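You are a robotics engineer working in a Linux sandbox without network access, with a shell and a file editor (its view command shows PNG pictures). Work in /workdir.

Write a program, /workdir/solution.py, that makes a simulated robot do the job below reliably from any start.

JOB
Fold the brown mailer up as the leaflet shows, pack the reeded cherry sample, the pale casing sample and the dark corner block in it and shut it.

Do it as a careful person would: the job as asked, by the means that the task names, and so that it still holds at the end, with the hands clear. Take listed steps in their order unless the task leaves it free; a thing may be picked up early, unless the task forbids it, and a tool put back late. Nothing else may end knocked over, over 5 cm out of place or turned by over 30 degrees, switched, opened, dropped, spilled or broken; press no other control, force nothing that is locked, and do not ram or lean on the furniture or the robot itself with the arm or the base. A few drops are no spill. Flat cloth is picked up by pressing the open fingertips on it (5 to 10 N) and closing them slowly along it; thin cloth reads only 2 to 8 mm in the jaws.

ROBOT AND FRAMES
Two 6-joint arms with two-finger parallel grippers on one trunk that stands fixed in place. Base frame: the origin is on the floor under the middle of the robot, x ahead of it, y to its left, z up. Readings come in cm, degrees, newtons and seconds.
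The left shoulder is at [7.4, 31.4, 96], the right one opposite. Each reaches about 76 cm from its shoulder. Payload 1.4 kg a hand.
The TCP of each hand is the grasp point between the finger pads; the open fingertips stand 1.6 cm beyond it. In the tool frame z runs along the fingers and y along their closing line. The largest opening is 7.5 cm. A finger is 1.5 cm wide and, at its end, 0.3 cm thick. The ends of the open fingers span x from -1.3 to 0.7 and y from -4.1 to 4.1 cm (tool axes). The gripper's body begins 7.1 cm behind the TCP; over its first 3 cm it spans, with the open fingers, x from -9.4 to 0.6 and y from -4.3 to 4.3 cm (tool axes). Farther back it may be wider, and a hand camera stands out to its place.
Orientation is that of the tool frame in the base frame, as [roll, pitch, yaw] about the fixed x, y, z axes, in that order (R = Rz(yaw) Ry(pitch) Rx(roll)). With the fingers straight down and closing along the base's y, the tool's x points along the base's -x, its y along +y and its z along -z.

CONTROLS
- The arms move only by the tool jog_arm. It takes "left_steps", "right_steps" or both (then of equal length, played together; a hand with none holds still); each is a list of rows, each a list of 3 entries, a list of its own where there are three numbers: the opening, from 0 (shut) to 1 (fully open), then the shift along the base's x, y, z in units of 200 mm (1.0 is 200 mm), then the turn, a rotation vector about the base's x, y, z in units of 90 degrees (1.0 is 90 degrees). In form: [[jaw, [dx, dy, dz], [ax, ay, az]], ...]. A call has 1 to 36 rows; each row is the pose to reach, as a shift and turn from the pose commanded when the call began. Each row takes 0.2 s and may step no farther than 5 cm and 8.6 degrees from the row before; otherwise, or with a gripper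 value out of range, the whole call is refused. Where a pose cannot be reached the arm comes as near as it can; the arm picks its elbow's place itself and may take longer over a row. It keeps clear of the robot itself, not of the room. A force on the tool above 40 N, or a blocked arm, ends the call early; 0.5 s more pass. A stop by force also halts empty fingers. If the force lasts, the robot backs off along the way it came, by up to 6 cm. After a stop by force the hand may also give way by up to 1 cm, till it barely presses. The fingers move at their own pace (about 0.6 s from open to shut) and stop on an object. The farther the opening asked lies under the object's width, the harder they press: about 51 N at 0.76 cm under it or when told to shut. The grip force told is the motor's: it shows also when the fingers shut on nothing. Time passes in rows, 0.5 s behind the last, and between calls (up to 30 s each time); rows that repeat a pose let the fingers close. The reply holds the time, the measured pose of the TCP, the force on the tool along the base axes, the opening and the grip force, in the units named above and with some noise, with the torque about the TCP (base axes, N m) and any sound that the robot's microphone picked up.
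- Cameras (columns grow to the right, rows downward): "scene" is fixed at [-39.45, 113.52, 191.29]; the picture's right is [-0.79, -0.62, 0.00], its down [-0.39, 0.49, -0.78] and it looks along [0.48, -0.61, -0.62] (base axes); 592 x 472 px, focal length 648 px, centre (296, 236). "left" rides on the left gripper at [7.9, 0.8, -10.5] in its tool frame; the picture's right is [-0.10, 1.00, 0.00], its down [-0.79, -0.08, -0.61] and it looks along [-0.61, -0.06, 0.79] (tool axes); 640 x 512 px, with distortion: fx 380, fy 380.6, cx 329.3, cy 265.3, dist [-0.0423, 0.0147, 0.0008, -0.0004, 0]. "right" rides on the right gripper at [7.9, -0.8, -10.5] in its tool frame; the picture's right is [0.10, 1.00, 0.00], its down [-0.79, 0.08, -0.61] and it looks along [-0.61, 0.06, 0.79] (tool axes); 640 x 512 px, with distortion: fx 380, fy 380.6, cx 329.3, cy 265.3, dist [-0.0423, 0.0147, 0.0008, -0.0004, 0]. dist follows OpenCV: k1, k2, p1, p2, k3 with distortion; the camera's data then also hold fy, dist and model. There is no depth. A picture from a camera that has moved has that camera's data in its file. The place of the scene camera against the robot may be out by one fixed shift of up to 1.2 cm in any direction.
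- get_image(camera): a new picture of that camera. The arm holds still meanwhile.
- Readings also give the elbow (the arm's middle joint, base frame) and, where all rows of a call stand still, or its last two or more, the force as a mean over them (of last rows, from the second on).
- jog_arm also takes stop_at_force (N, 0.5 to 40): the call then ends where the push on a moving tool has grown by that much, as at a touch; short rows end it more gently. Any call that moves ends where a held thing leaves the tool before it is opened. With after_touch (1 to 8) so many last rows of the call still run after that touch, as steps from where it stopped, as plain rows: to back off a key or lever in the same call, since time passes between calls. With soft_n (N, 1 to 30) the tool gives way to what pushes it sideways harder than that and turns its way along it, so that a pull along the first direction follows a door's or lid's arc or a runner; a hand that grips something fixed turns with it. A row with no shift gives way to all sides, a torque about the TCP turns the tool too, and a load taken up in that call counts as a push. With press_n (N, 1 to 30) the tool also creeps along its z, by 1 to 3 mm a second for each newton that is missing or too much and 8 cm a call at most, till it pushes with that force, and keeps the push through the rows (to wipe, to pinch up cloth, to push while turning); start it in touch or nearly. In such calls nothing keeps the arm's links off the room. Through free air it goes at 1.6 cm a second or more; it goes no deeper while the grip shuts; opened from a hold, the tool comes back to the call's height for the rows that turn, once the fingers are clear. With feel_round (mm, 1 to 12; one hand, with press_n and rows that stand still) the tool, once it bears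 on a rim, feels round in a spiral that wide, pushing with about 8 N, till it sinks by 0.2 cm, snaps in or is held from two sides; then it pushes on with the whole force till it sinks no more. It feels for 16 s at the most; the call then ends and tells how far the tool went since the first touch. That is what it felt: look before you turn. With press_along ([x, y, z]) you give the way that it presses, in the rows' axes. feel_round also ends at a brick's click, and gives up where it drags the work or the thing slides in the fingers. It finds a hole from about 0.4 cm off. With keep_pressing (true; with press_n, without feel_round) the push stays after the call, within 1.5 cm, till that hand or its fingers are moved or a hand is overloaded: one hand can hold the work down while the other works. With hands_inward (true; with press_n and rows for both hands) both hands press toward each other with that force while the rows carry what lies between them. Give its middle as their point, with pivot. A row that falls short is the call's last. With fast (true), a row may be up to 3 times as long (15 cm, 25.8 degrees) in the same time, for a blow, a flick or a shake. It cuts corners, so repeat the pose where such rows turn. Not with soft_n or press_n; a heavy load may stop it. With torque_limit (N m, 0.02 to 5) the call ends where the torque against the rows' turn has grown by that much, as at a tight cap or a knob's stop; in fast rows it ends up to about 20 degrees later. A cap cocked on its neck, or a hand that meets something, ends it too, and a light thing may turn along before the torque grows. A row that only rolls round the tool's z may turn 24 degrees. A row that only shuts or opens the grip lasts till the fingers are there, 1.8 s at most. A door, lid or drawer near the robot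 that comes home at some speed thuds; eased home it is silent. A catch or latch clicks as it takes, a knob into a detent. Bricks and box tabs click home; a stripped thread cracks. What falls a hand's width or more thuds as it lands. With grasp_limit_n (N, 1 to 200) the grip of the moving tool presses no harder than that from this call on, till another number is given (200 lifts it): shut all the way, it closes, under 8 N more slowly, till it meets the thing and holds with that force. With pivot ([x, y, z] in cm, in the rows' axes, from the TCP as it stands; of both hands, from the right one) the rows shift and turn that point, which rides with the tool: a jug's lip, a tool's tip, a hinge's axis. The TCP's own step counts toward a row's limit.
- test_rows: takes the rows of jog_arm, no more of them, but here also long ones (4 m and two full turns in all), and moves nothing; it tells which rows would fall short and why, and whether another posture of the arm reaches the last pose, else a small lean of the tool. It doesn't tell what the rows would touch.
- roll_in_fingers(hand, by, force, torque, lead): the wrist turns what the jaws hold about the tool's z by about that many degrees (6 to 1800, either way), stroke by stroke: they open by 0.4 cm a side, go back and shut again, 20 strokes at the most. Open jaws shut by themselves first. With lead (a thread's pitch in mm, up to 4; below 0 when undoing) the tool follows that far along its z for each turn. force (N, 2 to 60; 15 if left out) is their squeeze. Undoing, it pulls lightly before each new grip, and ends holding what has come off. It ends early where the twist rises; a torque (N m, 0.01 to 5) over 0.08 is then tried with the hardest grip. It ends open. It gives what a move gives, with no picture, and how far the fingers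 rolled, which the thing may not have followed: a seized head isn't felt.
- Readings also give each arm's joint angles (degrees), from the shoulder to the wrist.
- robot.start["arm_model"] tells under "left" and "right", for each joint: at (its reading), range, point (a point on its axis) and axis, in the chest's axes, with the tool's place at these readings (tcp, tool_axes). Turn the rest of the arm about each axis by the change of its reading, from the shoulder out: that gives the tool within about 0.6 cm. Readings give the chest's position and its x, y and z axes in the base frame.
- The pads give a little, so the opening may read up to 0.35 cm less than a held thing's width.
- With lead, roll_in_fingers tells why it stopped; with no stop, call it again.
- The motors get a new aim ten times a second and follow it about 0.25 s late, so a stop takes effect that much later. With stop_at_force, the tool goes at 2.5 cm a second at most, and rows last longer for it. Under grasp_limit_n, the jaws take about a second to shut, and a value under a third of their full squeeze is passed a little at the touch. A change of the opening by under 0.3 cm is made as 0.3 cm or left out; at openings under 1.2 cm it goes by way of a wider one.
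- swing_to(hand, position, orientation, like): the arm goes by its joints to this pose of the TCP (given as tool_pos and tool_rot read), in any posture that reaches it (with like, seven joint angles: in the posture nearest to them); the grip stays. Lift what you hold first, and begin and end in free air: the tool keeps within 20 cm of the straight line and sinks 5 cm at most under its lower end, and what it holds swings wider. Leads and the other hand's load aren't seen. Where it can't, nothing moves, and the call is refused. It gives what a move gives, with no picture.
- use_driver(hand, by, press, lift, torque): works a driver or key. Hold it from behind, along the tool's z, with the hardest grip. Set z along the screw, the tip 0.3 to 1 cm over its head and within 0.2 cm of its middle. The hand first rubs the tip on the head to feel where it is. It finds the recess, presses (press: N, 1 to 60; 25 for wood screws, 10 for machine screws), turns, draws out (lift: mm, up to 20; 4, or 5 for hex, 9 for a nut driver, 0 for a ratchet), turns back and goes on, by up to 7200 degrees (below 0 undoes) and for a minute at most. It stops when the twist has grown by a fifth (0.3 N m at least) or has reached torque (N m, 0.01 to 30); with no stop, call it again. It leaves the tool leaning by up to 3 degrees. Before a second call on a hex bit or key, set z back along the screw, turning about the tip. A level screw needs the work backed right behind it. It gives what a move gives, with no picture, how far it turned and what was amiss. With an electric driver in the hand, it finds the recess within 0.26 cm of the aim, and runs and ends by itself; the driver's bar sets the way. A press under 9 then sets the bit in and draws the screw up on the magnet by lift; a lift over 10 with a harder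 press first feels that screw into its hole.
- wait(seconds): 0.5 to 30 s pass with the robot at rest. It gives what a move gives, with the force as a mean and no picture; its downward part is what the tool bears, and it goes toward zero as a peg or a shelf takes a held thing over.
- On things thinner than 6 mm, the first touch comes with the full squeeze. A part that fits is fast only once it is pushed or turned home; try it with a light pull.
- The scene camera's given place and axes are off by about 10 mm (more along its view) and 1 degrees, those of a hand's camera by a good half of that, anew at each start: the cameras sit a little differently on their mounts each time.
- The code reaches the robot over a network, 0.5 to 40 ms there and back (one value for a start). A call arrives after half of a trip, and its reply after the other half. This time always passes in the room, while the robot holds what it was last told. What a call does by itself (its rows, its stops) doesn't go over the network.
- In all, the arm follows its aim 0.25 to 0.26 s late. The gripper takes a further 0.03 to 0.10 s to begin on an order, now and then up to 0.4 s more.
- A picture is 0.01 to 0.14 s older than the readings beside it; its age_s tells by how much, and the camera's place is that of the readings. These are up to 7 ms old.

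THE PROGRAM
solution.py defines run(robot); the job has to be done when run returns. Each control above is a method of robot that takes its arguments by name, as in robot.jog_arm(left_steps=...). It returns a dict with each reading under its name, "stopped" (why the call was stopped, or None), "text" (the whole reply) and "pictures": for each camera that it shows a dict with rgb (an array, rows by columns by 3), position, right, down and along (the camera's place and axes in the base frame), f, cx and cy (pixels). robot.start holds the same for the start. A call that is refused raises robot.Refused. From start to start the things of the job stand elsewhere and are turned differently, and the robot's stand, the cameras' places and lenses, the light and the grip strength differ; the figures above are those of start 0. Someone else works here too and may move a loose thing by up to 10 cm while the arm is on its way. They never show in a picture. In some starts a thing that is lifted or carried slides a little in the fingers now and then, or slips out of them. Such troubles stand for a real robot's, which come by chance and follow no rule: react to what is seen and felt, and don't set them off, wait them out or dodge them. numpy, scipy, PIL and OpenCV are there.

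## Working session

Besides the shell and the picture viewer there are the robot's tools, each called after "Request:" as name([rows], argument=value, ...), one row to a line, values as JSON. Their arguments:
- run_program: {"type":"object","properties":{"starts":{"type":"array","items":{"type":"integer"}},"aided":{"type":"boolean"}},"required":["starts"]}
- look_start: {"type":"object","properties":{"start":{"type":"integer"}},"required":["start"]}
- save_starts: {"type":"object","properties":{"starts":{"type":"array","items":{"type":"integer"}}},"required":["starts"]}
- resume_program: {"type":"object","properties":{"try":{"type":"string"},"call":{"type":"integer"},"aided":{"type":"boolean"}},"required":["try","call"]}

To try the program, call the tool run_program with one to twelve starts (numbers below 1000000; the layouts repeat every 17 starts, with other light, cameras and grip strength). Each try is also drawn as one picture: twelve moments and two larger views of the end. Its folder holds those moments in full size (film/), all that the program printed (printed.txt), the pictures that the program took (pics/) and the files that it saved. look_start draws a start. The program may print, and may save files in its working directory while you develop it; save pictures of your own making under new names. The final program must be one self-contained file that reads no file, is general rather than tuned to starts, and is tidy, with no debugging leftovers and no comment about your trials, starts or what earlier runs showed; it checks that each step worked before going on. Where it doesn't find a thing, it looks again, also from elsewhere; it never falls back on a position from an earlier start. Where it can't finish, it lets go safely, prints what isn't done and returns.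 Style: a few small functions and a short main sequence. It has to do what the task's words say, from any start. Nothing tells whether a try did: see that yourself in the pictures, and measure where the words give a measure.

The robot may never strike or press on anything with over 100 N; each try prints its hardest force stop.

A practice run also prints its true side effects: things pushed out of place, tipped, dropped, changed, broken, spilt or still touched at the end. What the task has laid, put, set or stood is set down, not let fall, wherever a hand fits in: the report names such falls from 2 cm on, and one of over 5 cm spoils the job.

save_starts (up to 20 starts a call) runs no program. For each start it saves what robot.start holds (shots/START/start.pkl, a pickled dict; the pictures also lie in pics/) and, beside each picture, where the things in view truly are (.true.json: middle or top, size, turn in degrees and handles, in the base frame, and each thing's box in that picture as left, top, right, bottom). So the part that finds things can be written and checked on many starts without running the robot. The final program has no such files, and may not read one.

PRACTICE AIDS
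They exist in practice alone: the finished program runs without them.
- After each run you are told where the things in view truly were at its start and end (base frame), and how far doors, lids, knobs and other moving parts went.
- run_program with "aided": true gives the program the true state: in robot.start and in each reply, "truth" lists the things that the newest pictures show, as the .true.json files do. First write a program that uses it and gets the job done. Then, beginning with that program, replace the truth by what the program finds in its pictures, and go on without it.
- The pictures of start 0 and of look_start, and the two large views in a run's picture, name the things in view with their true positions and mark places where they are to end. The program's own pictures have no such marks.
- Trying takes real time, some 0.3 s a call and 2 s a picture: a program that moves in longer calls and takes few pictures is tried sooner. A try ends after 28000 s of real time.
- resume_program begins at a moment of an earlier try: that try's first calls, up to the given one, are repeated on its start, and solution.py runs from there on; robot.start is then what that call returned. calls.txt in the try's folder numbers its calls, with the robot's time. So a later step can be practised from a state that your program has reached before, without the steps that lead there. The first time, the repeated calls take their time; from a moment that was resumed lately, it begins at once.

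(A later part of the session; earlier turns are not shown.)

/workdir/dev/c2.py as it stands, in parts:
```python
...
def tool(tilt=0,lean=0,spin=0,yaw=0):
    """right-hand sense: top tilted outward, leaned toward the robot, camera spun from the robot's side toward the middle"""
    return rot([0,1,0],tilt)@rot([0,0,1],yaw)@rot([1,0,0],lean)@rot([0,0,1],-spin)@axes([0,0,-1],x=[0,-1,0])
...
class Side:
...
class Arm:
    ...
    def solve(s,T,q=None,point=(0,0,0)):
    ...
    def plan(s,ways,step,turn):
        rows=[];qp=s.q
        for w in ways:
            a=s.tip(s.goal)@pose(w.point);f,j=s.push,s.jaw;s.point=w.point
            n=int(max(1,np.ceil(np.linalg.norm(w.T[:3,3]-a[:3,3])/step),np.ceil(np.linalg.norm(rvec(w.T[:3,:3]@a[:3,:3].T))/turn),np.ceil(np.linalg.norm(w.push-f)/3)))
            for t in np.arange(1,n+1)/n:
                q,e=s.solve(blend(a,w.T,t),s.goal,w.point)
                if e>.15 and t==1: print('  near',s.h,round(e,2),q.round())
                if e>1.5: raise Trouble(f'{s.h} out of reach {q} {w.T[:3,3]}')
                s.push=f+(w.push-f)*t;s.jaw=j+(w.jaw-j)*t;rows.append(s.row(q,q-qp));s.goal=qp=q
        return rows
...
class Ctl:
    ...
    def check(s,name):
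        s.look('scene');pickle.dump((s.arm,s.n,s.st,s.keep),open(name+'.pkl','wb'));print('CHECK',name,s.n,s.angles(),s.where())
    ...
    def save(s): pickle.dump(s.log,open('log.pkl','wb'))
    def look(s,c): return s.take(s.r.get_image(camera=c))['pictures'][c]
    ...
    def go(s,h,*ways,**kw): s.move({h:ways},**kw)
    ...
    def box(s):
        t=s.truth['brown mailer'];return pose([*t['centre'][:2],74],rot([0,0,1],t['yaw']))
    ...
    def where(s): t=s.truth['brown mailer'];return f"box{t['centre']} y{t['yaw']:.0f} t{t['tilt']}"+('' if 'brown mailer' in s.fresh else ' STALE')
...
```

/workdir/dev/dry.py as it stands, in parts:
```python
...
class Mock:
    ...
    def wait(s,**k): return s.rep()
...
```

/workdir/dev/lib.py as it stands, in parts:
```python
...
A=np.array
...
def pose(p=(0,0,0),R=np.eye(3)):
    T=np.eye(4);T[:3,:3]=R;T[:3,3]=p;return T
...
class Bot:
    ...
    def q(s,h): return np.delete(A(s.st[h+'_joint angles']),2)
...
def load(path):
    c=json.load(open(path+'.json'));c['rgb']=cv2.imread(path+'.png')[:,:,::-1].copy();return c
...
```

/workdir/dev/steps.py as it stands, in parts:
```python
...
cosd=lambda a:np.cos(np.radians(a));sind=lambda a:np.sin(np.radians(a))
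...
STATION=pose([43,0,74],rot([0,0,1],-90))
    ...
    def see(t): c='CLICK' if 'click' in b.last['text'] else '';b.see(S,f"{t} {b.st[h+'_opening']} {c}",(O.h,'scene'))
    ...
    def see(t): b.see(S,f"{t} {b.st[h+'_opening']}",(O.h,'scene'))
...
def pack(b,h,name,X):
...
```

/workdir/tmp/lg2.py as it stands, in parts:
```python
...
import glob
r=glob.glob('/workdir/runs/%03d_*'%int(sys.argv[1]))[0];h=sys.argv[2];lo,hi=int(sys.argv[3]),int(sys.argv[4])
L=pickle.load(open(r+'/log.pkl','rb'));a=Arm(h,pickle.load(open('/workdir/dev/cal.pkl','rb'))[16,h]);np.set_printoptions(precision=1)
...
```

View /workdir/runs/074_start16/film.png

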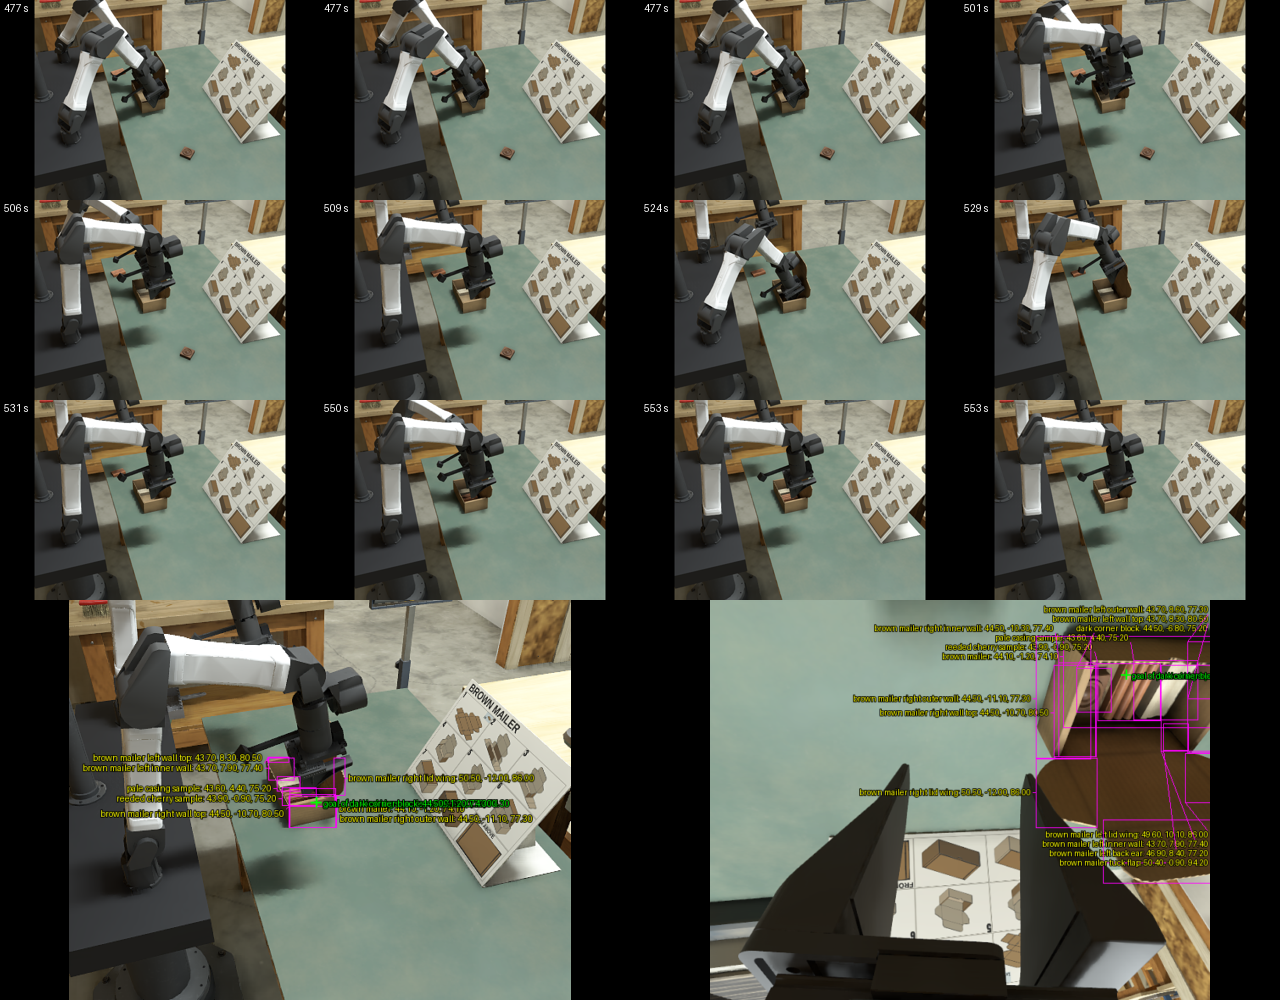

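View /workdir/tmp/leaf.png

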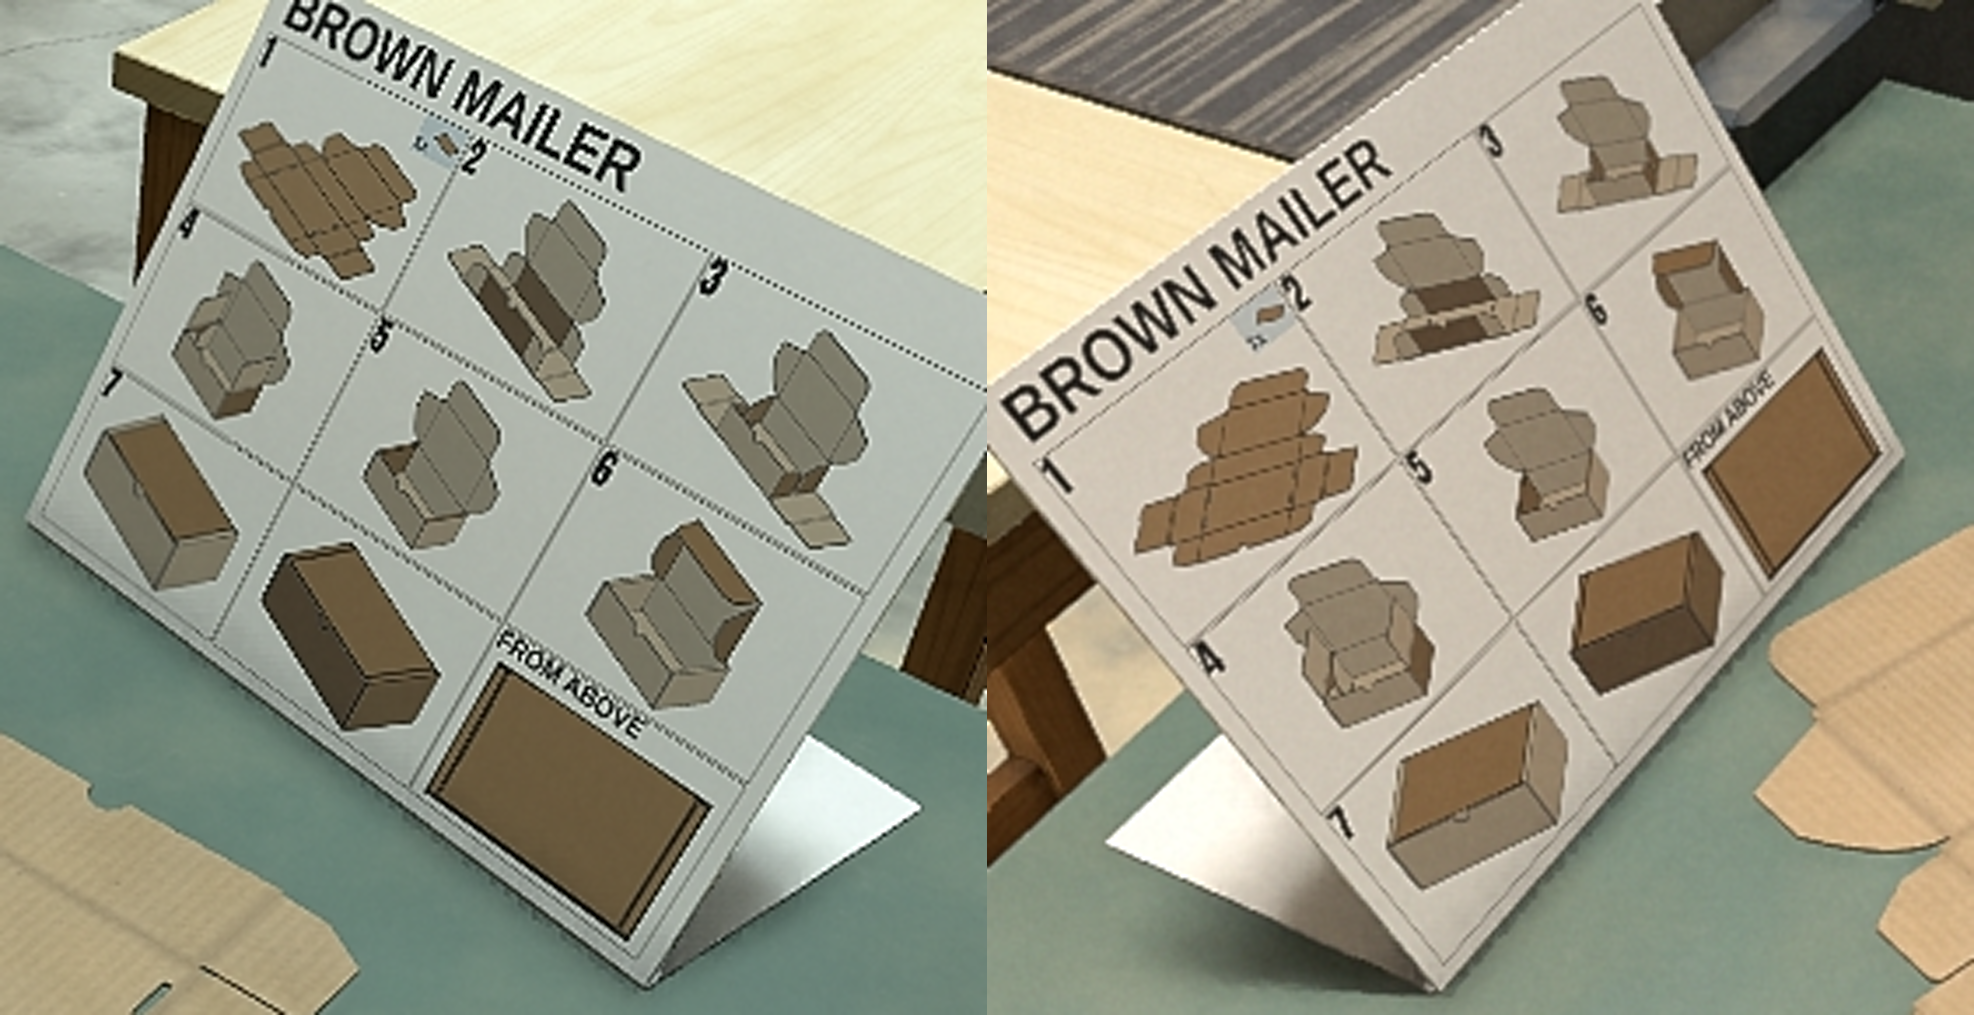

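```bash
cd /workdir
cat >> dev/steps.py <<'E'
REST=lambda S:S([26,-8,24],tool(10,10),jaw=.7)
def top(S,back=0,jaw=0,down=0): return S(A([1,5.65,16.2])+back*A([sind(24),0,cosd(24)]),tool(24,0,-90),[0,0,-down],jaw)
def take_top(b,S):
    h=S.h;b.arm[h].bias*=0
    b.go(h,S([20,2,28],tool(24,0,-45),jaw=.7),top(S,11,.7),tol=.3);b.go(h,top(S,0,.7),tol=.2)
    b.go(h,*[top(S,0,j) for j in(.5,.3,.15,0,0,0)],top(S,0,0,3),grasp_limit_n=200);print('top',b.st[h+'_opening'])
def leave_top(b,S): b.go(S.h,top(S),*[top(S,0,.6)]*3,top(S,11,.6),S([20,2,28],tool(24,0,-45),jaw=.7),REST(S))
def wing(b,S,last=165):
    h=S.h;arm=b.arm[h];arm.bias*=0
    def at(a,r=4.4,z=13,f=0):
        return S([8.7+r*cosd(a)+.5*sind(a),5.65-r*sind(a)+.6*cosd(a),z],tool(np.interp(a,[90,150],[50,55]),np.interp(a,[0,60,150],[5,15,40])),[-f*sind(a),-f*cosd(a),0])
    b.go(h,at(0,14,16),at(-15,10),at(-25),tol=.3)
    for ts in((0,15,30,45,60,75),(90,105,120),(135,150,last)):
        b.go(h,*[at(t,f=t/22) for t in ts],step=1,tol=.3,tries=2);b.see(S,ts[-1],('scene',))
    b.wait(9);b.see(S,'held');arm.bias*=0
    b.go(h,at(140,f=4),at(110),at(90),at(70),at(50,10),REST(S));b.see(S,'wing')
E
cat > solution.py <<'E'
import sys; sys.path.insert(0,'/workdir/dev')
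from steps import *
def run(robot):
    b=Ctl(robot,resume='074_start16/packed')
    try:
        b.look('scene');L,R=[Side(h,b.box()) for h in H]
        take_top(b,L);wing(b,R);leave_top(b,L);b.check('w1');L,R=[Side(h,b.box()) for h in H]
        take_top(b,R);wing(b,L);b.check('w2')
    except Trouble as e: print('TROUBLE',e)
    b.save()
E
cat dev/dry.py; python dev/dry.py 074_start16/packed | tail -20
```

```text
"""dry run of solution.py against a mock that just follows commands (checks reach only). usage: dry.py run/name"""
import sys,os; sys.path.insert(0,'/workdir/dev'); sys.path.insert(0,'/workdir'); os.chdir('/workdir/tmp')
from c2 import *
import glob
ck=sys.argv[1];arm,n,st,keep=pickle.load(open('/workdir/runs/'+ck+'.pkl','rb'))
L=pickle.load(open('/workdir/runs/'+ck.split('/')[0]+'/log.pkl','rb'));tr={}
for e in L:
    if e['n']<=n:
        for t in e['truth'] or []: tr[t['name']]=t
class Mock:
    def __init__(s): s.T={h:arm[h].sent for h in H};s.q={h:arm[h].q for h in H};s.start=s.rep()
    def rep(s):
        r=dict(st,text='',stopped=None,truth=list(tr.values()),pictures={c:None for c in('left','right','scene')})
        for h in H:
            s.q[h]=ik(h,s.T[h],s.q[h])[0];r[h+'_tool_pos']=s.T[h][:3,3];r[h+'_tool_rot']=Ro.from_matrix(s.T[h][:3,:3]).as_euler('xyz',True);r[h+'_joint angles']=np.insert(s.q[h],2,0)
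        return r
    def jog_arm(s,**k):
        for h in H:
            if h+'_steps' in k:
                c=s.T[h]
                for j,d,w in k[h+'_steps']:
                    s.T[h]=pose(c[:3,3]+A(d)*20,Ro.from_rotvec(np.radians(A(w)*90)).as_matrix()@c[:3,:3]);s.q[h]=ik(h,s.T[h],s.q[h])[0]
        return s.rep()
    def wait(s,**k): return s.rep()
    get_image=wait
Ctl.show=lambda *a:None;Ctl.check=lambda *a:None;Ctl.dry=True
import solution;solution.run(Mock());print('dry done')
  near left 0.18 [  9.  30.  53.  84.  66. -33.]
  near left 0.29 [ 29.  48.  26.  84.  69. -58.]
top 5.3
  near left 0.35 [ 29.  48.  25.  84.  70. -56.]
  near left 0.18 [  9.  30.  53.  84.  66. -33.]
  near right 0.61 [  6.  31.  52.  84.  67. -36.]
  near right 0.41 [ 26.  45.  32.  84.  69. -61.]
top 5.24
dry done
```

Request:
resume_program(try="074_start16", call=383, aided=true)

```text
start 16: the program ran to its end; ended at 559 s after 4 calls; force stops 1, the hardest at 40 N; side effects: none; picture: runs/075_start16/film.png
truly, at the start (base frame, cm): brown mailer middle [41.6, -4.5, 74.1], turned -86.0 degrees; reeded cherry sample middle [33.2, 26.8, 74.9], turned 104.0 degrees; brown mailer inside top [42.0, -4.5, 74.3], turned -86.0 degrees; pale casing sample middle [57.8, 17.8, 74.9], turned -105.0 degrees; dark corner block middle [48.6, -40.5, 74.9], turned -137.0 degrees; brown mailer right front ear middle [33.8, -17.1, 74.1], turned to -0.0 degrees (shut 90.0, open 0.0); brown mailer right outer wall middle [42.5, -17.5, 74.1], turned to -0.0 degrees (shut 90.0, open 0.0); brown mailer right wall top middle [42.8, -20.9, 74.1], turned to 0.0 degrees (shut 90.0, open 0.0); brown mailer right inner wall middle [43.1, -24.4, 74.1], turned to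 0.0 degrees (shut 90.0, open 0.0); brown mailer front wall middle [32.8, -5.2, 74.1], turned to 0.0 degrees (shut 90.0, open 0.0); brown mailer right back ear middle [51.1, -15.8, 74.1], turned to 0.0 degrees (shut 90.0, open 0.0); brown mailer left front ear middle [32.0, 6.8, 74.1], turned to -0.0 degrees (shut 90.0, open 0.0); brown mailer left inner wall middle [40.1, 15.4, 74.1], turned to 0.0 degrees (shut 90.0, open 0.0); brown mailer left wall top middle [40.3, 11.9, 74.1], turned to 0.0 degrees (shut 90.0, open 0.0); brown mailer left outer wall middle [40.6, 8.5, 74.1], turned to -0.0 degrees (shut 90.0, open 0.0); brown mailer back wall middle [50.4, -3.8, 74.1], turned to -0.0 degrees (shut 90.0, open 0.0)
truly, at the end (base frame, cm): brown mailer middle [44.1, -1.2, 74.1], turned -88.0 degrees; reeded cherry sample middle [43.9, -0.9, 75.2], turned 93.0 degrees; brown mailer inside top [44.5, -1.2, 74.3], turned -88.0 degrees; pale casing sample middle [43.6, 4.4, 75.2], turned -88.0 degrees; dark corner block middle [44.5, -6.8, 75.2], turned -83.0 degrees; brown mailer tuck flap middle [50.4, -0.9, 94.2], turned to 0.0 degrees (shut 90.0, open 0.0); brown mailer lid middle [50.1, -1.0, 85.9], turned to -1.5 degrees (shut 90.0, open 0.0); brown mailer left lid wing middle [49.6, 10.1, 86.0], turned to 0.1 degrees (shut 90.0, open 0.0); brown mailer right lid wing middle [50.5, -12.0, 86.0], turned to 1.2 degrees (shut 90.0, open 0.0); brown mailer left wall top middle [43.7, 8.3, 80.5], turned to 82.4 degrees (shut 90.0, open 0.0); brown mailer right wall top middle [44.5, -10.7, 80.5], turned to 84.3 degrees (shut 90.0, open 0.0); brown mailer back wall middle [49.8, -1.0, 77.3], turned to 89.2 degrees (shut 90.0, open 0.0); brown mailer left back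 ear middle [46.9, 8.4, 77.2], turned to 89.5 degrees (shut 90.0, open 0.0); brown mailer left inner wall middle [43.7, 7.9, 77.4], turned to 96.9 degrees (shut 90.0, open 0.0); brown mailer right outer wall middle [44.5, -11.1, 77.3], turned to 89.6 degrees (shut 90.0, open 0.0); brown mailer left outer wall middle [43.7, 8.6, 77.3], turned to 89.6 degrees (shut 90.0, open 0.0)
truly, parts that move: brown mailer right front ear turns from 90 (shut) to 0 (open) degrees: -0 at the start, -0 to 89.7 on the way, 89.5 at the end; brown mailer right outer wall turns from 90 (shut) to 0 (open) degrees: -0 at the start, -0 to 90.2 on the way, 89.6 at the end; brown mailer right wall top turns from 90 (shut) to 0 (open) degrees: 0 at the start, 0 to 84.3 on the way, 84.3 at the end; brown mailer right inner wall turns from 90 (shut) to 0 (open) degrees: 0 at the start, 0 to 96.3 on the way, 95 at the end; brown mailer front wall turns from 90 (shut) to 0 (open) degrees: 0 at the start, 0 to 89.3 on the way, 89.3 at the end; brown mailer right back ear turns from 90 (shut) to 0 (open) degrees: 0 at the start, 0 to 0 on the way, 0 at the end; brown mailer left front ear turns from 90 (shut) to 0 (open) degrees: -0 at the start, -0 to 89.5 on the way, 89.5 at the end; brown mailer left inner wall turns from 90 (shut) to 0 (open) degrees: 0 at the start, 0 to 97 on the way, 96.9 at the end
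  near left 0.18 [  9.  30.  53.  84.  66. -33.]
  near left 0.29 [ 29.  48.  26.  84.  69. -58.]
TROUBLE call 387: stopped in row 2 (left hand): the force on the tool passed its limit at 40 N (the readings are from after the stop); the commanded pose is now the measured one
```

```bash
cd /workdir; cat > dev/tail.py <<'E'
import pickle,sys,glob
sys.path.insert(0,'/workdir/dev')
from c2 import *
r=sorted(glob.glob('/workdir/runs/%03d_*'%int(sys.argv[1])))[0];h=sys.argv[2];lo,hi=int(sys.argv[3]),int(sys.argv[4])
for e in pickle.load(open(r+'/log.pkl','rb')):
    if lo<=e['n']<=hi:
        t={x['name'].replace('brown mailer ',''):x for x in (e['truth'] or [])};b=t.get('brown mailer')
        print(e['n'],e['st'][h+'_tool_pos'],e['q'][h].round(),e['st'][h+'_force'],e['st'][h+'_opening'],b and (b['centre'],b['yaw'],b['tilt']),{k:t[k]['now'] for k in sys.argv[5:] if k in t})
E
python dev/tail.py 75 left 383 390
```

```text
383 [36.78, 22.32, 98.64] [  8.   2. 101.  59.  82.  11.] [-1.4, -1.1, -1.4] 5.3 ([44.1, -1.2, 74.1], -88.0, 0) {}
384 [36.78, 22.32, 98.64] [  8.   2. 101.  59.  82.  11.] [-1.4, -1.1, -1.4] 5.3 ([44.1, -1.2, 74.1], -88.0, 0) {}
385 [51.88, 2.26, 103.95] [ 29.  47.  29.  74.  69. -57.] [-10.1, 3.4, -7.3] 5.3 ([44.1, -1.2, 74.1], -88.0, 0) {}
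386 [52.8, 1.71, 103.91] [ 29.  48.  27.  73.  69. -58.] [-6.8, 3.1, -7.6] 5.3 ([44.1, -1.2, 74.1], -88.0, 0) {}
387 [54.12, 1.33, 103.29] [ 28.  49.  27.  70.  70. -57.] [1.0, 0.4, -2.3] 5.3 ([44.1, -1.2, 74.1], -88.0, 0) {}
```

View /workdir/runs/075_start16/film/11_559s.png

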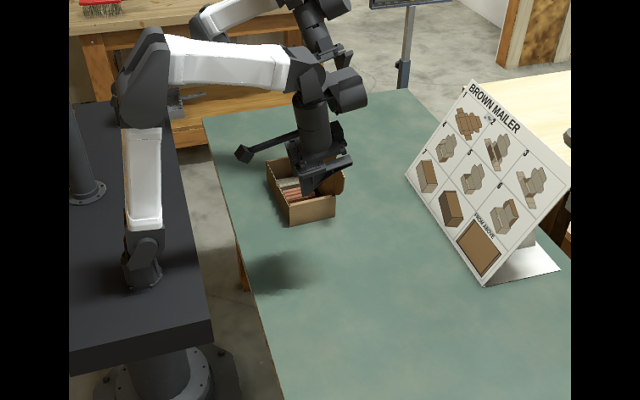

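```bash
cd /workdir; python - <<'E'
import pickle,sys,glob
sys.path.insert(0,'dev')
from c2 import *
for h in H:
    Q=[]
    for f in sorted(glob.glob('runs/*/log.pkl')):
        try: L=pickle.load(open(f,'rb'))
        except Exception as e: continue
        for e in L:
            if isinstance(e,dict) and 'q' in e and e['q'][h] is not None: Q.append([*e['q'][h],int(f[5:8]),e['n'],np.linalg.norm(e['st'][h+'_force'])])
    Q=A(Q);print(h,Q[:,:6].min(0),Q[:,:6].max(0));i=np.argsort(-Q[:,3]);u=np.unique(Q[i[:400],6],return_index=True)[1];print(Q[i[np.sort(u)]][:8].round())
c=pickle.load(open('dev/cal.pkl','rb'));print({k:v[:6] for k,v in c.items()})
s=pickle.load(open('shots/16/start.pkl','rb'));print([(j['at'],j['range']) for j in s['arm_model']['left']['joints']] if 'joints' in s['arm_model']['left'] else s['arm_model']['left'])
E
```

```text
left [-25.64  -0.42  27.06 -85.64  32.1  -61.2 ] [ 58.12  75.1  159.17  82.84 126.58 112.11]
[[ -8.  27.  65.  83.  80. -10.  49.  55.   4.]
 [ -8.  27.  65.  83.  80. -10.  67.  42.   5.]
 [ -8.  27.  65.  83.  80. -10.  34.  37.   7.]
 [ -8.  27.  65.  83.  79. -10.  35.  46.   3.]
 [ -8.  27.  64.  83.  80. -10.  33.  49.   4.]
 [ -8.  27.  65.  83.  80. -10.  59.  39.   3.]
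 [ -8.  27.  65.  83.  80. -10.  64.  48.   2.]
 [ 28.  10.  89.  80.  90.  28.  18.   1.   0.]]
right [-42.65  -7.7   50.79 -72.74  33.09 -44.77] [ 59.01  69.86 159.39  85.45 157.58 113.8 ]
[[ 47.  70.  78.  85. 158.  67.  34.  42.  14.]
 [ 50.  66.  55.  85. 150.  51.  33.  44.  13.]
 [ -2.  27.  71.  78.  81.  -1.  32.  84.   5.]
 [ -2.  27.  71.  78.  81.  -1.  31.  80.   5.]
 [ -0.  65.  58.  77.  69. -11.  15.  45.   3.]
 [-16.  57.  72.  76.  35. -35.  17.  42.   5.]
 [ 34.  51.  62.  75. 107.  36.  16.  58.   9.]
 [ -9.   7.  89.  75.  81.  -4.  68.  84.   4.]]
{(16, 'left'): array([ 0.06,  0.44, -0.06,  5.83,  0.45,  1.25]), (13, 'left'): array([0.  , 0.32, 0.32, 0.88, 0.72, 0.21]), (16, 'right'): array([-0.61,  0.09,  0.72,  3.62, -0.95, -2.68]), (13, 'right'): array([-0.69, -0.16,  0.86, -0.54, -1.19, -1.47])}
{'at': [27.84, 10.01, 0.0, 89.0, 80.02, 90.28, 27.73], 'range': [[-148.0, 173.0], [-88.0, 118.0], [0.0, 0.0], [2.0, 175.0], [-88.0, 88.0], [2.0, 178.0], [-118.0, 118.0]], 'point': [[6.0, 30.0, -4.09], [7.77, 29.06, 0.0], [7.77, 29.06, 0.0], [11.83, 26.92, 26.0], [34.06, 15.18, 28.09], [37.66, 13.28, 20.76], [34.23, 15.11, 17.16]], 'axis': [[0.0, 0.0, -1.0], [0.4669, 0.8843, 0.0], [0.0, 0.0, 0.0], [0.4669, 0.8843, 0.0], [0.4669, 0.8843, 0.0], [0.8842, -0.4669, 0.0169], [-0.0172, 0.0036, 0.9998]], 'slides': [False, False, False, False, False, False, False], 'tcp': [30.05, 15.07, 3.99], 'tool_axes': [[-0.9999, 0.0017, -0.0172], [0.0018, 1.0, -0.0036], [0.0172, -0.0036, -0.9998]]}
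```

```bash
cd /workdir; python - <<'E'
s=open('dev/steps.py').read()
s=s.replace("S(A([1,5.65,16.2])+back*A([sind(24),0,cosd(24)]),tool(24,0,-90),","S(A([3.5,5.65,15.4])+back*A([sind(45),0,cosd(45)]),tool(45,0,-90),")
s=s.replace("S([20,2,28],tool(24,0,-45),jaw=.7)","S([20,3,25],tool(40,5,-70),jaw=.7)")
open('dev/steps.py','w').write(s)
s=open('dev/c2.py').read()
s=s.replace("if e>.15 and t==1: print('  near',s.h,round(e,2),q.round())","if (e>.15 or q[3]>76 or q[2]<35) and t==1: print('  near',s.h,round(e,2),q.round())")
open('dev/c2.py','w').write(s)
E
python dev/dry.py 074_start16/packed | tail -20
```

```text
top 5.3
  near right 0.0 [  1.  29.  65.  77.  51. -66.]
top 5.24
dry done
```

Request:
resume_program(try="074_start16", call=383, aided=true)

```text
start 16: the program ran to its end; ended at 634 s after 53 calls; force stops 0; side effects: sample box lid is still touched; sample box flap is still touched; picture: runs/076_start16/film.png
truly, at the start (base frame, cm): brown mailer middle [41.6, -4.5, 74.1], turned -86.0 degrees; reeded cherry sample middle [33.2, 26.8, 74.9], turned 104.0 degrees; brown mailer inside top [42.0, -4.5, 74.3], turned -86.0 degrees; pale casing sample middle [57.8, 17.8, 74.9], turned -105.0 degrees; dark corner block middle [48.6, -40.5, 74.9], turned -137.0 degrees; brown mailer right front ear middle [33.8, -17.1, 74.1], turned to -0.0 degrees (shut 90.0, open 0.0); brown mailer right outer wall middle [42.5, -17.5, 74.1], turned to -0.0 degrees (shut 90.0, open 0.0); brown mailer right wall top middle [42.8, -20.9, 74.1], turned to 0.0 degrees (shut 90.0, open 0.0); brown mailer right inner wall middle [43.1, -24.4, 74.1], turned to 0.0 degrees (shut 90.0, open 0.0); brown mailer front wall middle [32.8, -5.2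, 74.1], turned to 0.0 degrees (shut 90.0, open 0.0); brown mailer right back ear middle [51.1, -15.8, 74.1], turned to 0.0 degrees (shut 90.0, open 0.0); brown mailer left front ear middle [32.0, 6.8, 74.1], turned to -0.0 degrees (shut 90.0, open 0.0); brown mailer left inner wall middle [40.1, 15.4, 74.1], turned to 0.0 degrees (shut 90.0, open 0.0); brown mailer left wall top middle [40.3, 11.9, 74.1], turned to 0.0 degrees (shut 90.0, open 0.0); brown mailer left outer wall middle [40.6, 8.5, 74.1], turned to -0.0 degrees (shut 90.0, open 0.0); brown mailer back wall middle [50.4, -3.8, 74.1], turned to -0.0 degrees (shut 90.0, open 0.0)
truly, at the end (base frame, cm): brown mailer middle [45.6, -1.3, 74.1], turned -88.0 degrees; reeded cherry sample middle [45.4, -1.0, 75.2], turned 93.0 degrees; brown mailer inside top [46.0, -1.3, 74.3], turned -88.0 degrees; pale casing sample middle [45.1, 4.4, 75.2], turned -88.0 degrees; dark corner block middle [46.0, -6.9, 75.2], turned -83.0 degrees; brown mailer tuck flap middle [50.9, -1.1, 94.2], turned to -0.0 degrees (shut 90.0, open 0.0); brown mailer right lid wing middle [49.1, -9.6, 85.9], turned to 96.7 degrees (shut 90.0, open 0.0); brown mailer lid middle [51.1, -1.1, 85.9], turned to 1.2 degrees (shut 90.0, open 0.0); brown mailer right wall top middle [46.0, -10.8, 80.5], turned to 84.5 degrees (shut 90.0, open 0.0); brown mailer back wall middle [51.2, -1.1, 77.3], turned to 90.2 degrees (shut 90.0, open 0.0); brown mailer left lid wing middle [48.4, 7.3, 85.9], turned to 96.4 degrees (shut 90.0, open 0.0); brown mailer right inner wall middle [46.0, -10.4, 77.4], turned to 94.9 degrees (shut 90.0, open 0.0); brown mailer right outer wall middle [46.0, -11.1, 77.3], turned to 89.6 degrees (shut 90.0, open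 0.0); brown mailer front wall middle [39.9, -1.5, 77.3], turned to 89.5 degrees (shut 90.0, open 0.0); brown mailer left wall top middle [45.2, 8.2, 80.5], turned to 82.6 degrees (shut 90.0, open 0.0); brown mailer left inner wall middle [45.2, 7.8, 77.4], turned to 96.7 degrees (shut 90.0, open 0.0)
truly, parts that move: brown mailer right front ear turns from 90 (shut) to 0 (open) degrees: -0 at the start, -0 to 89.5 on the way, 89.5 at the end; brown mailer right outer wall turns from 90 (shut) to 0 (open) degrees: -0 at the start, -0 to 89.6 on the way, 89.6 at the end; brown mailer right wall top turns from 90 (shut) to 0 (open) degrees: 0 at the start, 0 to 84.5 on the way, 84.5 at the end; brown mailer right inner wall turns from 90 (shut) to 0 (open) degrees: 0 at the start, 0 to 95 on the way, 94.9 at the end; brown mailer front wall turns from 90 (shut) to 0 (open) degrees: 0 at the start, 0 to 89.5 on the way, 89.5 at the end; brown mailer right back ear turns from 90 (shut) to 0 (open) degrees: 0 at the start, 0 to 89.5 on the way, 89.5 at the end; brown mailer left front ear turns from 90 (shut) to 0 (open) degrees: -0 at the start, -0 to -0 on the way, -0 at the end; brown mailer left inner wall turns from 90 (shut) to 0 (open) degrees: 0 at the start, 0 to 96.9 on the way, 96.7 at the end
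top 0.2
#392 75 r [ 9.9  1.2 13. ] e [-0.4 -0.4  0. ] F [ 1 -3  0] bw=90 lbe=90 lwt=82 rbe=90 riw=95 rlw=79 row=90 rwt=84 box[43.6, -1.2, 74.1] y-89 t0
#396 120 r [ 6.7  1.8 13.3] e [-0.2  0.3  0.3] F [ 1 -1  0] bw=90 lbe=90 lwt=82 rbe=90 riw=95 rlw=125 row=90 rwt=84 box[43.7, -1.3, 74.1] y-88 t0
#400 165 r [ 5.1  5.  13.4] e [0.5 1.  0.4] F [ 0 -2  2] bw=90 lbe=90 lwt=82 rbe=90 riw=95 rlw=165 row=90 rwt=84 box[44.9, -1.3, 74.2] y-86 t0
#404 held r [ 5.1  5.  13.4] e [0.5 1.  0.4] F [ 0 -2  1] bw=90 fw=89 liw=97 lwt=82 rbe=90 rfe=90 riw=95 rlw=165 row=90 rwt=84 box[44.9, -1.3, 74.2] y-86 t0
#408 wing r [26.1 -8.3 24. ] e [ 0.1 -0.3 -0. ] F [-1  0 -2] bw=90 fw=89 liw=97 low=90 lwt=82 riw=95 rlw=97 rwt=84 box[44.8, -1.3, 74.1] y-86 t0
CHECK w1 410 liw=97 low=90 lwt=82 rfe=90 riw=95 rlw=97 row=90 rwt=84 box[44.8, -1.3, 74.1] y-87 t0
  near right 0.0 [  1.  33.  59.  80.  51. -67.]
top 0.2
#419 75 l [10.   1.1 13.1] e [-0.3 -0.5  0.1] F [ 3 -5  0] bw=90 liw=97 llw=79 low=90 lwt=83 riw=95 rlw=97 row=90 rwt=84 box[44.2, -1.3, 74.1] y-85 t0
#423 120 l [ 6.8  2.  13.4] e [-0.1  0.5  0.4] F [1 0 0] bw=90 liw=97 llw=125 low=90 lwt=83 riw=95 rlw=97 row=90 rwt=84 box[44.3, -1.3, 74.2] y-86 t0
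#427 165 l [ 5.1  5.1 13.6] e [0.5 1.2 0.6] F [-1  1 -1] bw=90 liw=97 llw=165 low=90 lwt=83 riw=95 rlw=97 row=90 rwt=84 box[45.7, -1.3, 74.2] y-88 t0
#431 held l [ 5.   5.1 13.6] e [0.5 1.2 0.6] F [ 0  0 -2] bw=90 fw=90 liw=97 llw=165 low=90 lwt=83 riw=95 rlw=97 row=90 rwt=84 box[45.7, -1.3, 74.2] y-88 t0
#435 wing l [26.1 -8.1 24.1] e [ 0.1 -0.1  0.1] F [0 1 0] bw=90 fw=90 liw=97 llw=96 low=90 lwt=83 riw=95 rlw=97 row=90 rwt=84 box[45.6, -1.3, 74.1] y-88 t0
CHECK w2 436 bw=90 fw=90 liw=97 llw=96 lwt=83 riw=95 rlw=97 row=90 rwt=84 box[45.6, -1.3, 74.1] y-88 t0
```

```bash
cd /workdir; python - <<'E'
s=open('dev/steps.py').read()
s=s.replace("def wing(b,S,last=165)","def wing(b,S,last=157)").replace("at(t,f=t/22)","at(t,f=t/60)").replace("at(140,f=4)","at(140,f=1)")
s+='''
def lid_at(lid,tuck=0): return pose([0,5.65,6.47],rot([1,0,0],lid))@pose([0,0,10.96],rot([1,0,0],tuck))
def stop(O,y=0,push=0): return O([5.5,6.35+y,5.2],tool(50,-3),[0,-push,0])
def put_stop(b,O):
    b.arm[O.h].bias*=0
    b.go(O.h,O([20,8,14],tool(45,0)),O([13,8.5,9],tool(50,-3)),stop(O,1.5),tol=.3);b.go(O.h,stop(O,.1),step=.5,tol=.15)
def crease_tuck(b,S,O,last=115,lid=-3):
    h=S.h;b.arm[h].bias*=0
    def at(a,back=0,jaw=0,down=0):
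        T=lid_at(lid,a);return S(app(T,A([3.5,0,3])+back*A([.707,0,.707])),T[:3,:3]@tool(45,0,-90),[0,0,-down],jaw)
    b.go(h,top(S),*[top(S,0,.3)]*3,at(0,0,.3),tol=.15);b.go(h,*[at(0,0,j) for j in(.15,0,0,0)]);print('tuck',b.st[h+'_opening'])
    for ts in((15,30,45,60),(75,90),(105,last)):
        b.go(h,*[at(t,down=2) for t in ts],step=1,turn=5,tol=.3,tries=2);b.see(S,ts[-1],('scene',))
    b.wait(9);b.see(S,'held');b.arm[h].bias*=0
    b.go(h,at(100),at(85),at(70),*[at(65,0,.4)]*3,at(65,7,.4),step=1.5,turn=5);b.see(S,'creased')
'''
open('dev/steps.py','w').write(s)
E
cat > solution.py <<'E'
import sys; sys.path.insert(0,'/workdir/dev')
from steps import *
def run(robot):
    b=Ctl(robot,resume='076_start16/w2')
    try:
        b.look('scene');L,R=[Side(h,STATION) for h in H]
        b.go('right',top(R,0,0,0),step=.5,tol=.2);b.look('scene');L,R=[Side(h,b.box()) for h in H];print(b.where())
        put_stop(b,L);b.see(L,'stop');crease_tuck(b,R,L);b.check('creased')
    except Trouble as e: print('TROUBLE',e)
    b.save()
E
python dev/dry.py 076_start16/w2 | tail -20
```

```text
box[45.6, -1.3, 74.1] y-88 t0
tuck 0.2
  near right 0.36 [ 30.  29. 147. -84.  74. -87.]
  near right 1.43 [ 29.  32. 146. -84.  71. -97.]
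TROUBLE right out of reach [  27.77   33.17  145.47  -84.     67.55 -103.53] [49.16 -4.68 90.29]
dry done
```

```bash
cd /workdir; cat > tmp/t1.py <<'E'
import sys; sys.path.insert(0,'/workdir/dev')
from steps import *
for bx in(43,46):
  for tilt in(24,45,55,65,75):
    for lid in(-3,-18):
        a=Arm('right',np.zeros(15));S=Side('right',pose([bx,0,74],rot([0,0,1],-90)));q=None;o=[]
        for t in(0,30,60,90,105,115):
            T=lid_at(lid,t);w=S(app(T,[4,0,3]),T[:3,:3]@tool(tilt,0,-90));q,e=a.solve(w.T,q);o.append((q.round().astype(int),round(e,1)))
        print(bx,tilt,lid,*o[0],*o[3],*o[-1])
E
python tmp/t1.py
```

```text
43 24 -3 [ 27  54  29  84  67 -60] 0.3 [ 46  35 143 -84 112 -87] 0.1 [ 48  39 140 -84 118 -94] 2.2
43 24 -18 [ 22  59  25  84  57 -68] 2.3 [ 41  23 135 -51 106 -78] 0.0 [ 43  41 137 -84 111 -91] 0.8
43 45 -3 [ 20  43  57  64  47 -62] 0.0 [ 34  31 148 -84  79 -89] 0.3 [  31   35  147  -84   73 -106] 2.0
43 45 -18 [ 16  62  25  84  37 -69] 1.5 [ 30  23 140 -60  74 -81] 0.0 [ 31  37 142 -84  75 -95] 0.9
43 55 -3 [ 17  38  68  53  38 -61] 0.0 [ 27  32 147 -84  62 -90] 0.3 [  24   37  145  -84   53 -112] 1.7
43 55 -18 [ 15  64  25  79  33 -58] 0.4 [ 25  26 139 -63  59 -81] 0.0 [ 24  39 140 -84  58 -98] 0.7
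43 65 -3 [ 14  36  79  40  28 -58] 0.0 [ 22  34 144 -84  46 -90] 0.2 [  19   41  141  -84   39 -114] 1.2
43 65 -18 [ 13  64  29  77  24 -59] 0.0 [ 19  29 137 -65  44 -81] 0.0 [ 19  41 137 -84  43 -99] 0.5
43 75 -3 [ 12  34  90  20  19 -49] 0.0 [ 17  38 139 -84  32 -90] 0.1 [  15   44  135  -84   27 -114] 0.8
43 75 -18 [ 11  52  59  46  15 -48] 0.0 [ 15  34 132 -66  30 -81] 0.0 [ 15  45 131 -84  30 -99] 0.3
46 24 -3 [ 25  57  25  84  64 -68] 1.2 [ 42  38 137 -82 108 -88] 0.0 [ 44  43 135 -84 113 -95] 2.1
46 24 -18 [ 19  60  25  84  51 -85] 4.0 [ 38  27 129 -49 103 -79] 0.0 [ 40  44 131 -84 107 -92] 0.7
46 45 -3 [ 19  55  35  75  47 -64] 0.0 [ 31  35 142 -84  76 -89] 0.1 [  28   39  141  -84   70 -107] 1.9
46 45 -18 [ 16  63  25  72  41 -52] 1.3 [ 28  27 134 -57  72 -81] 0.0 [ 28  42 135 -84  73 -95] 0.7
46 55 -3 [ 16  47  53  61  37 -63] 0.0 [ 25  36 141 -84  60 -89] 0.1 [  22   42  138  -84   52 -111] 1.5
46 55 -18 [ 14  64  25  71  33 -52] 0.8 [ 22  29 132 -59  57 -82] 0.0 [ 23  43 133 -84  57 -97] 0.5
46 65 -3 [ 14  43  66  47  28 -60] 0.0 [ 20  39 137 -84  45 -89] 0.0 [  17   45  133  -84   38 -113] 1.1
46 65 -18 [ 12  67  25  69  24 -52] 0.4 [ 18  33 129 -61  42 -82] 0.0 [ 18  46 129 -84  42 -97] 0.3
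46 75 -3 [ 11  41  78  26  18 -51] 0.0 [ 16  41 132 -82  31 -88] 0.0 [  14   48  128  -84   27 -113] 0.6
46 75 -18 [ 10  64  35  60  15 -50] 0.0 [ 14  37 124 -62  29 -81] 0.0 [ 14  49 124 -84  29 -96] 0.1
```

```bash
cd /workdir; python - <<'E'
s=open('dev/steps.py').read()
s=s.replace("def crease_tuck(b,S,O,last=115,lid=-3):","def crease_tuck(b,S,O,last=107):").replace("T=lid_at(lid,a);return","T=lid_at(np.interp(a,[60,107],[-1,-18]),a);return").replace("(105,last)","(100,last)")
s=s.replace("O([5.5,6.35+y,5.2]","O([7,6.35+y,5]")
open('dev/steps.py','w').write(s)
E
python dev/dry.py 076_start16/w2 | tail -20
```

```text
box[45.6, -1.3, 74.1] y-88 t0
tuck 0.2
  near right 0.4 [ 28.  35. 140. -84.  71. -88.]
dry done
```

Request:
resume_program(try="076_start16", call=436, aided=true)

```text
start 16: the program ran to its end; ended at 670 s after 32 calls; force stops 0; side effects: sample box back is still touched; picture: runs/077_start16/film.png
truly, at the start (base frame, cm): brown mailer middle [41.6, -4.5, 74.1], turned -86.0 degrees; reeded cherry sample middle [33.2, 26.8, 74.9], turned 104.0 degrees; brown mailer inside top [42.0, -4.5, 74.3], turned -86.0 degrees; pale casing sample middle [57.8, 17.8, 74.9], turned -105.0 degrees; dark corner block middle [48.6, -40.5, 74.9], turned -137.0 degrees; brown mailer right front ear middle [33.8, -17.1, 74.1], turned to -0.0 degrees (shut 90.0, open 0.0); brown mailer right outer wall middle [42.5, -17.5, 74.1], turned to -0.0 degrees (shut 90.0, open 0.0); brown mailer right wall top middle [42.8, -20.9, 74.1], turned to 0.0 degrees (shut 90.0, open 0.0); brown mailer right inner wall middle [43.1, -24.4, 74.1], turned to 0.0 degrees (shut 90.0, open 0.0); brown mailer front wall middle [32.8, -5.2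, 74.1], turned to 0.0 degrees (shut 90.0, open 0.0); brown mailer right back ear middle [51.1, -15.8, 74.1], turned to 0.0 degrees (shut 90.0, open 0.0); brown mailer left front ear middle [32.0, 6.8, 74.1], turned to -0.0 degrees (shut 90.0, open 0.0); brown mailer left inner wall middle [40.1, 15.4, 74.1], turned to 0.0 degrees (shut 90.0, open 0.0); brown mailer left wall top middle [40.3, 11.9, 74.1], turned to 0.0 degrees (shut 90.0, open 0.0); brown mailer left outer wall middle [40.6, 8.5, 74.1], turned to -0.0 degrees (shut 90.0, open 0.0); brown mailer back wall middle [50.4, -3.8, 74.1], turned to -0.0 degrees (shut 90.0, open 0.0)
truly, at the end (base frame, cm): brown mailer middle [43.6, 0.3, 74.1], turned -88.0 degrees; reeded cherry sample middle [43.3, 0.6, 75.2], turned 93.0 degrees; brown mailer inside top [44.0, 0.3, 74.3], turned -88.0 degrees; pale casing sample middle [43.0, 6.0, 75.2], turned -88.0 degrees; dark corner block middle [43.9, -5.3, 75.2], turned -83.0 degrees; brown mailer left back ear middle [46.3, 10.0, 77.2], turned to 89.5 degrees (shut 90.0, open 0.0); brown mailer left lid wing middle [46.7, 8.9, 86.0], turned to 96.3 degrees (shut 90.0, open 0.0); brown mailer left wall top middle [43.2, 9.8, 80.5], turned to 82.7 degrees (shut 90.0, open 0.0); brown mailer left inner wall middle [43.2, 9.5, 77.4], turned to 96.6 degrees (shut 90.0, open 0.0); brown mailer left outer wall middle [43.1, 10.2, 77.3], turned to 89.6 degrees (shut 90.0, open 0.0); brown mailer back wall middle [49.2, 0.6, 77.3], turned to 89.8 degrees (shut 90.0, open 0.0); brown mailer lid middle [49.4, 0.6, 85.9], turned to -1.2 degrees (shut 90.0, open 0.0); brown mailer left front ear middle [40.0, 9.7, 77.2], turned to 89.5 degrees (shut 90.0, open 0.0); brown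 mailer right lid wing middle [47.4, -8.0, 86.0], turned to 96.6 degrees (shut 90.0, open 0.0); brown mailer tuck flap middle [47.2, 0.5, 93.0], turned to 56.9 degrees (shut 90.0, open 0.0); brown mailer front wall middle [37.9, 0.1, 77.3], turned to 89.6 degrees (shut 90.0, open 0.0)
truly, parts that move: brown mailer right front ear turns from 90 (shut) to 0 (open) degrees: -0 at the start, -0 to -0 on the way, -0 at the end; brown mailer right outer wall turns from 90 (shut) to 0 (open) degrees: -0 at the start, -0 to 89.6 on the way, 89.6 at the end; brown mailer right wall top turns from 90 (shut) to 0 (open) degrees: 0 at the start, 0 to 84.5 on the way, 84.5 at the end; brown mailer right inner wall turns from 90 (shut) to 0 (open) degrees: 0 at the start, 0 to 95 on the way, 94.8 at the end; brown mailer front wall turns from 90 (shut) to 0 (open) degrees: 0 at the start, 0 to 89.6 on the way, 89.6 at the end; brown mailer right back ear turns from 90 (shut) to 0 (open) degrees: 0 at the start, 0 to 89.5 on the way, 89.5 at the end; brown mailer left front ear turns from 90 (shut) to 0 (open) degrees: -0 at the start, -0 to 89.5 on the way, 89.5 at the end; brown mailer left inner wall turns from 90 (shut) to 0 (open) degrees: 0 at the start, 0 to 96.9 on the way, 96.6 at the end
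box[43.0, 0.0, 74.2] y-90 t0
#447 stop l [7.  6.5 4.9] e [ 0.   0.  -0.1] F [ 0 -2  0] bw=90 liw=97 llw=96 low=90 lwt=83 rbe=90 riw=95 rlw=97 rwt=84 box[42.9, 0.1, 74.2] y-90 t0
tuck 0.2
#453 60 r [ 3.4  3.2 18.9] e [-0.1 -0.  -0.1] F [-1  1  2] bw=90 fw=90 liw=97 llw=96 low=90 lwt=83 riw=95 rlw=97 rwt=84 tf=57 box[43.2, 0.3, 74.2] y-88 t0
#455 90 r [ 3.3  4.8 17.7] e [-0.2 -0.1 -0.1] F [ 2 -3  6] bw=90 fw=90 liw=97 llw=96 low=90 lwt=83 l=-4 riw=95 rlw=97 rwt=84 tf=86 box[43.3, 0.3, 74.4] y-88 t3
  near right 0.22 [ 34.  30. 146. -84.  79. -85.]
  near right 0.53 [ 34.  31. 145. -84.  79. -87.]
#459 107 r [ 3.   5.9 17.5] e [-0.5 -0.2  0.5] F [ 0 -1  6] bw=90 liw=97 llw=96 low=90 lwt=83 l=-6 rbe=90 riw=95 rlw=97 rwt=84 tf=96 box[43.4, 0.2, 74.9] y-87 t5
#463 held r [ 3.   5.9 17.5] e [-0.5 -0.2  0.5] F [ 0 -2  4] bw=90 lfe=90 liw=97 llw=96 low=90 lwt=83 l=-6 riw=95 rlw=97 rwt=84 tf=97 box[43.3, 0.2, 74.9] y-87 t5
  near right 0.22 [ 34.  30. 146. -84.  79. -85.]
#467 creased r [ 8.4 -0.7 21.2] e [-0.   0.1  0.1] F [-2  2  0] bw=90 fw=90 lbe=90 lfe=90 liw=97 llw=96 low=90 lwt=83 rlw=97 tf=57 box[43.6, 0.3, 74.1] y-88 t0
CHECK creased 468 bw=90 fw=90 lbe=90 lfe=90 liw=97 llw=96 low=90 lwt=83 rlw=97 tf=57 box[43.6, 0.3, 74.1] y-88 t0
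```

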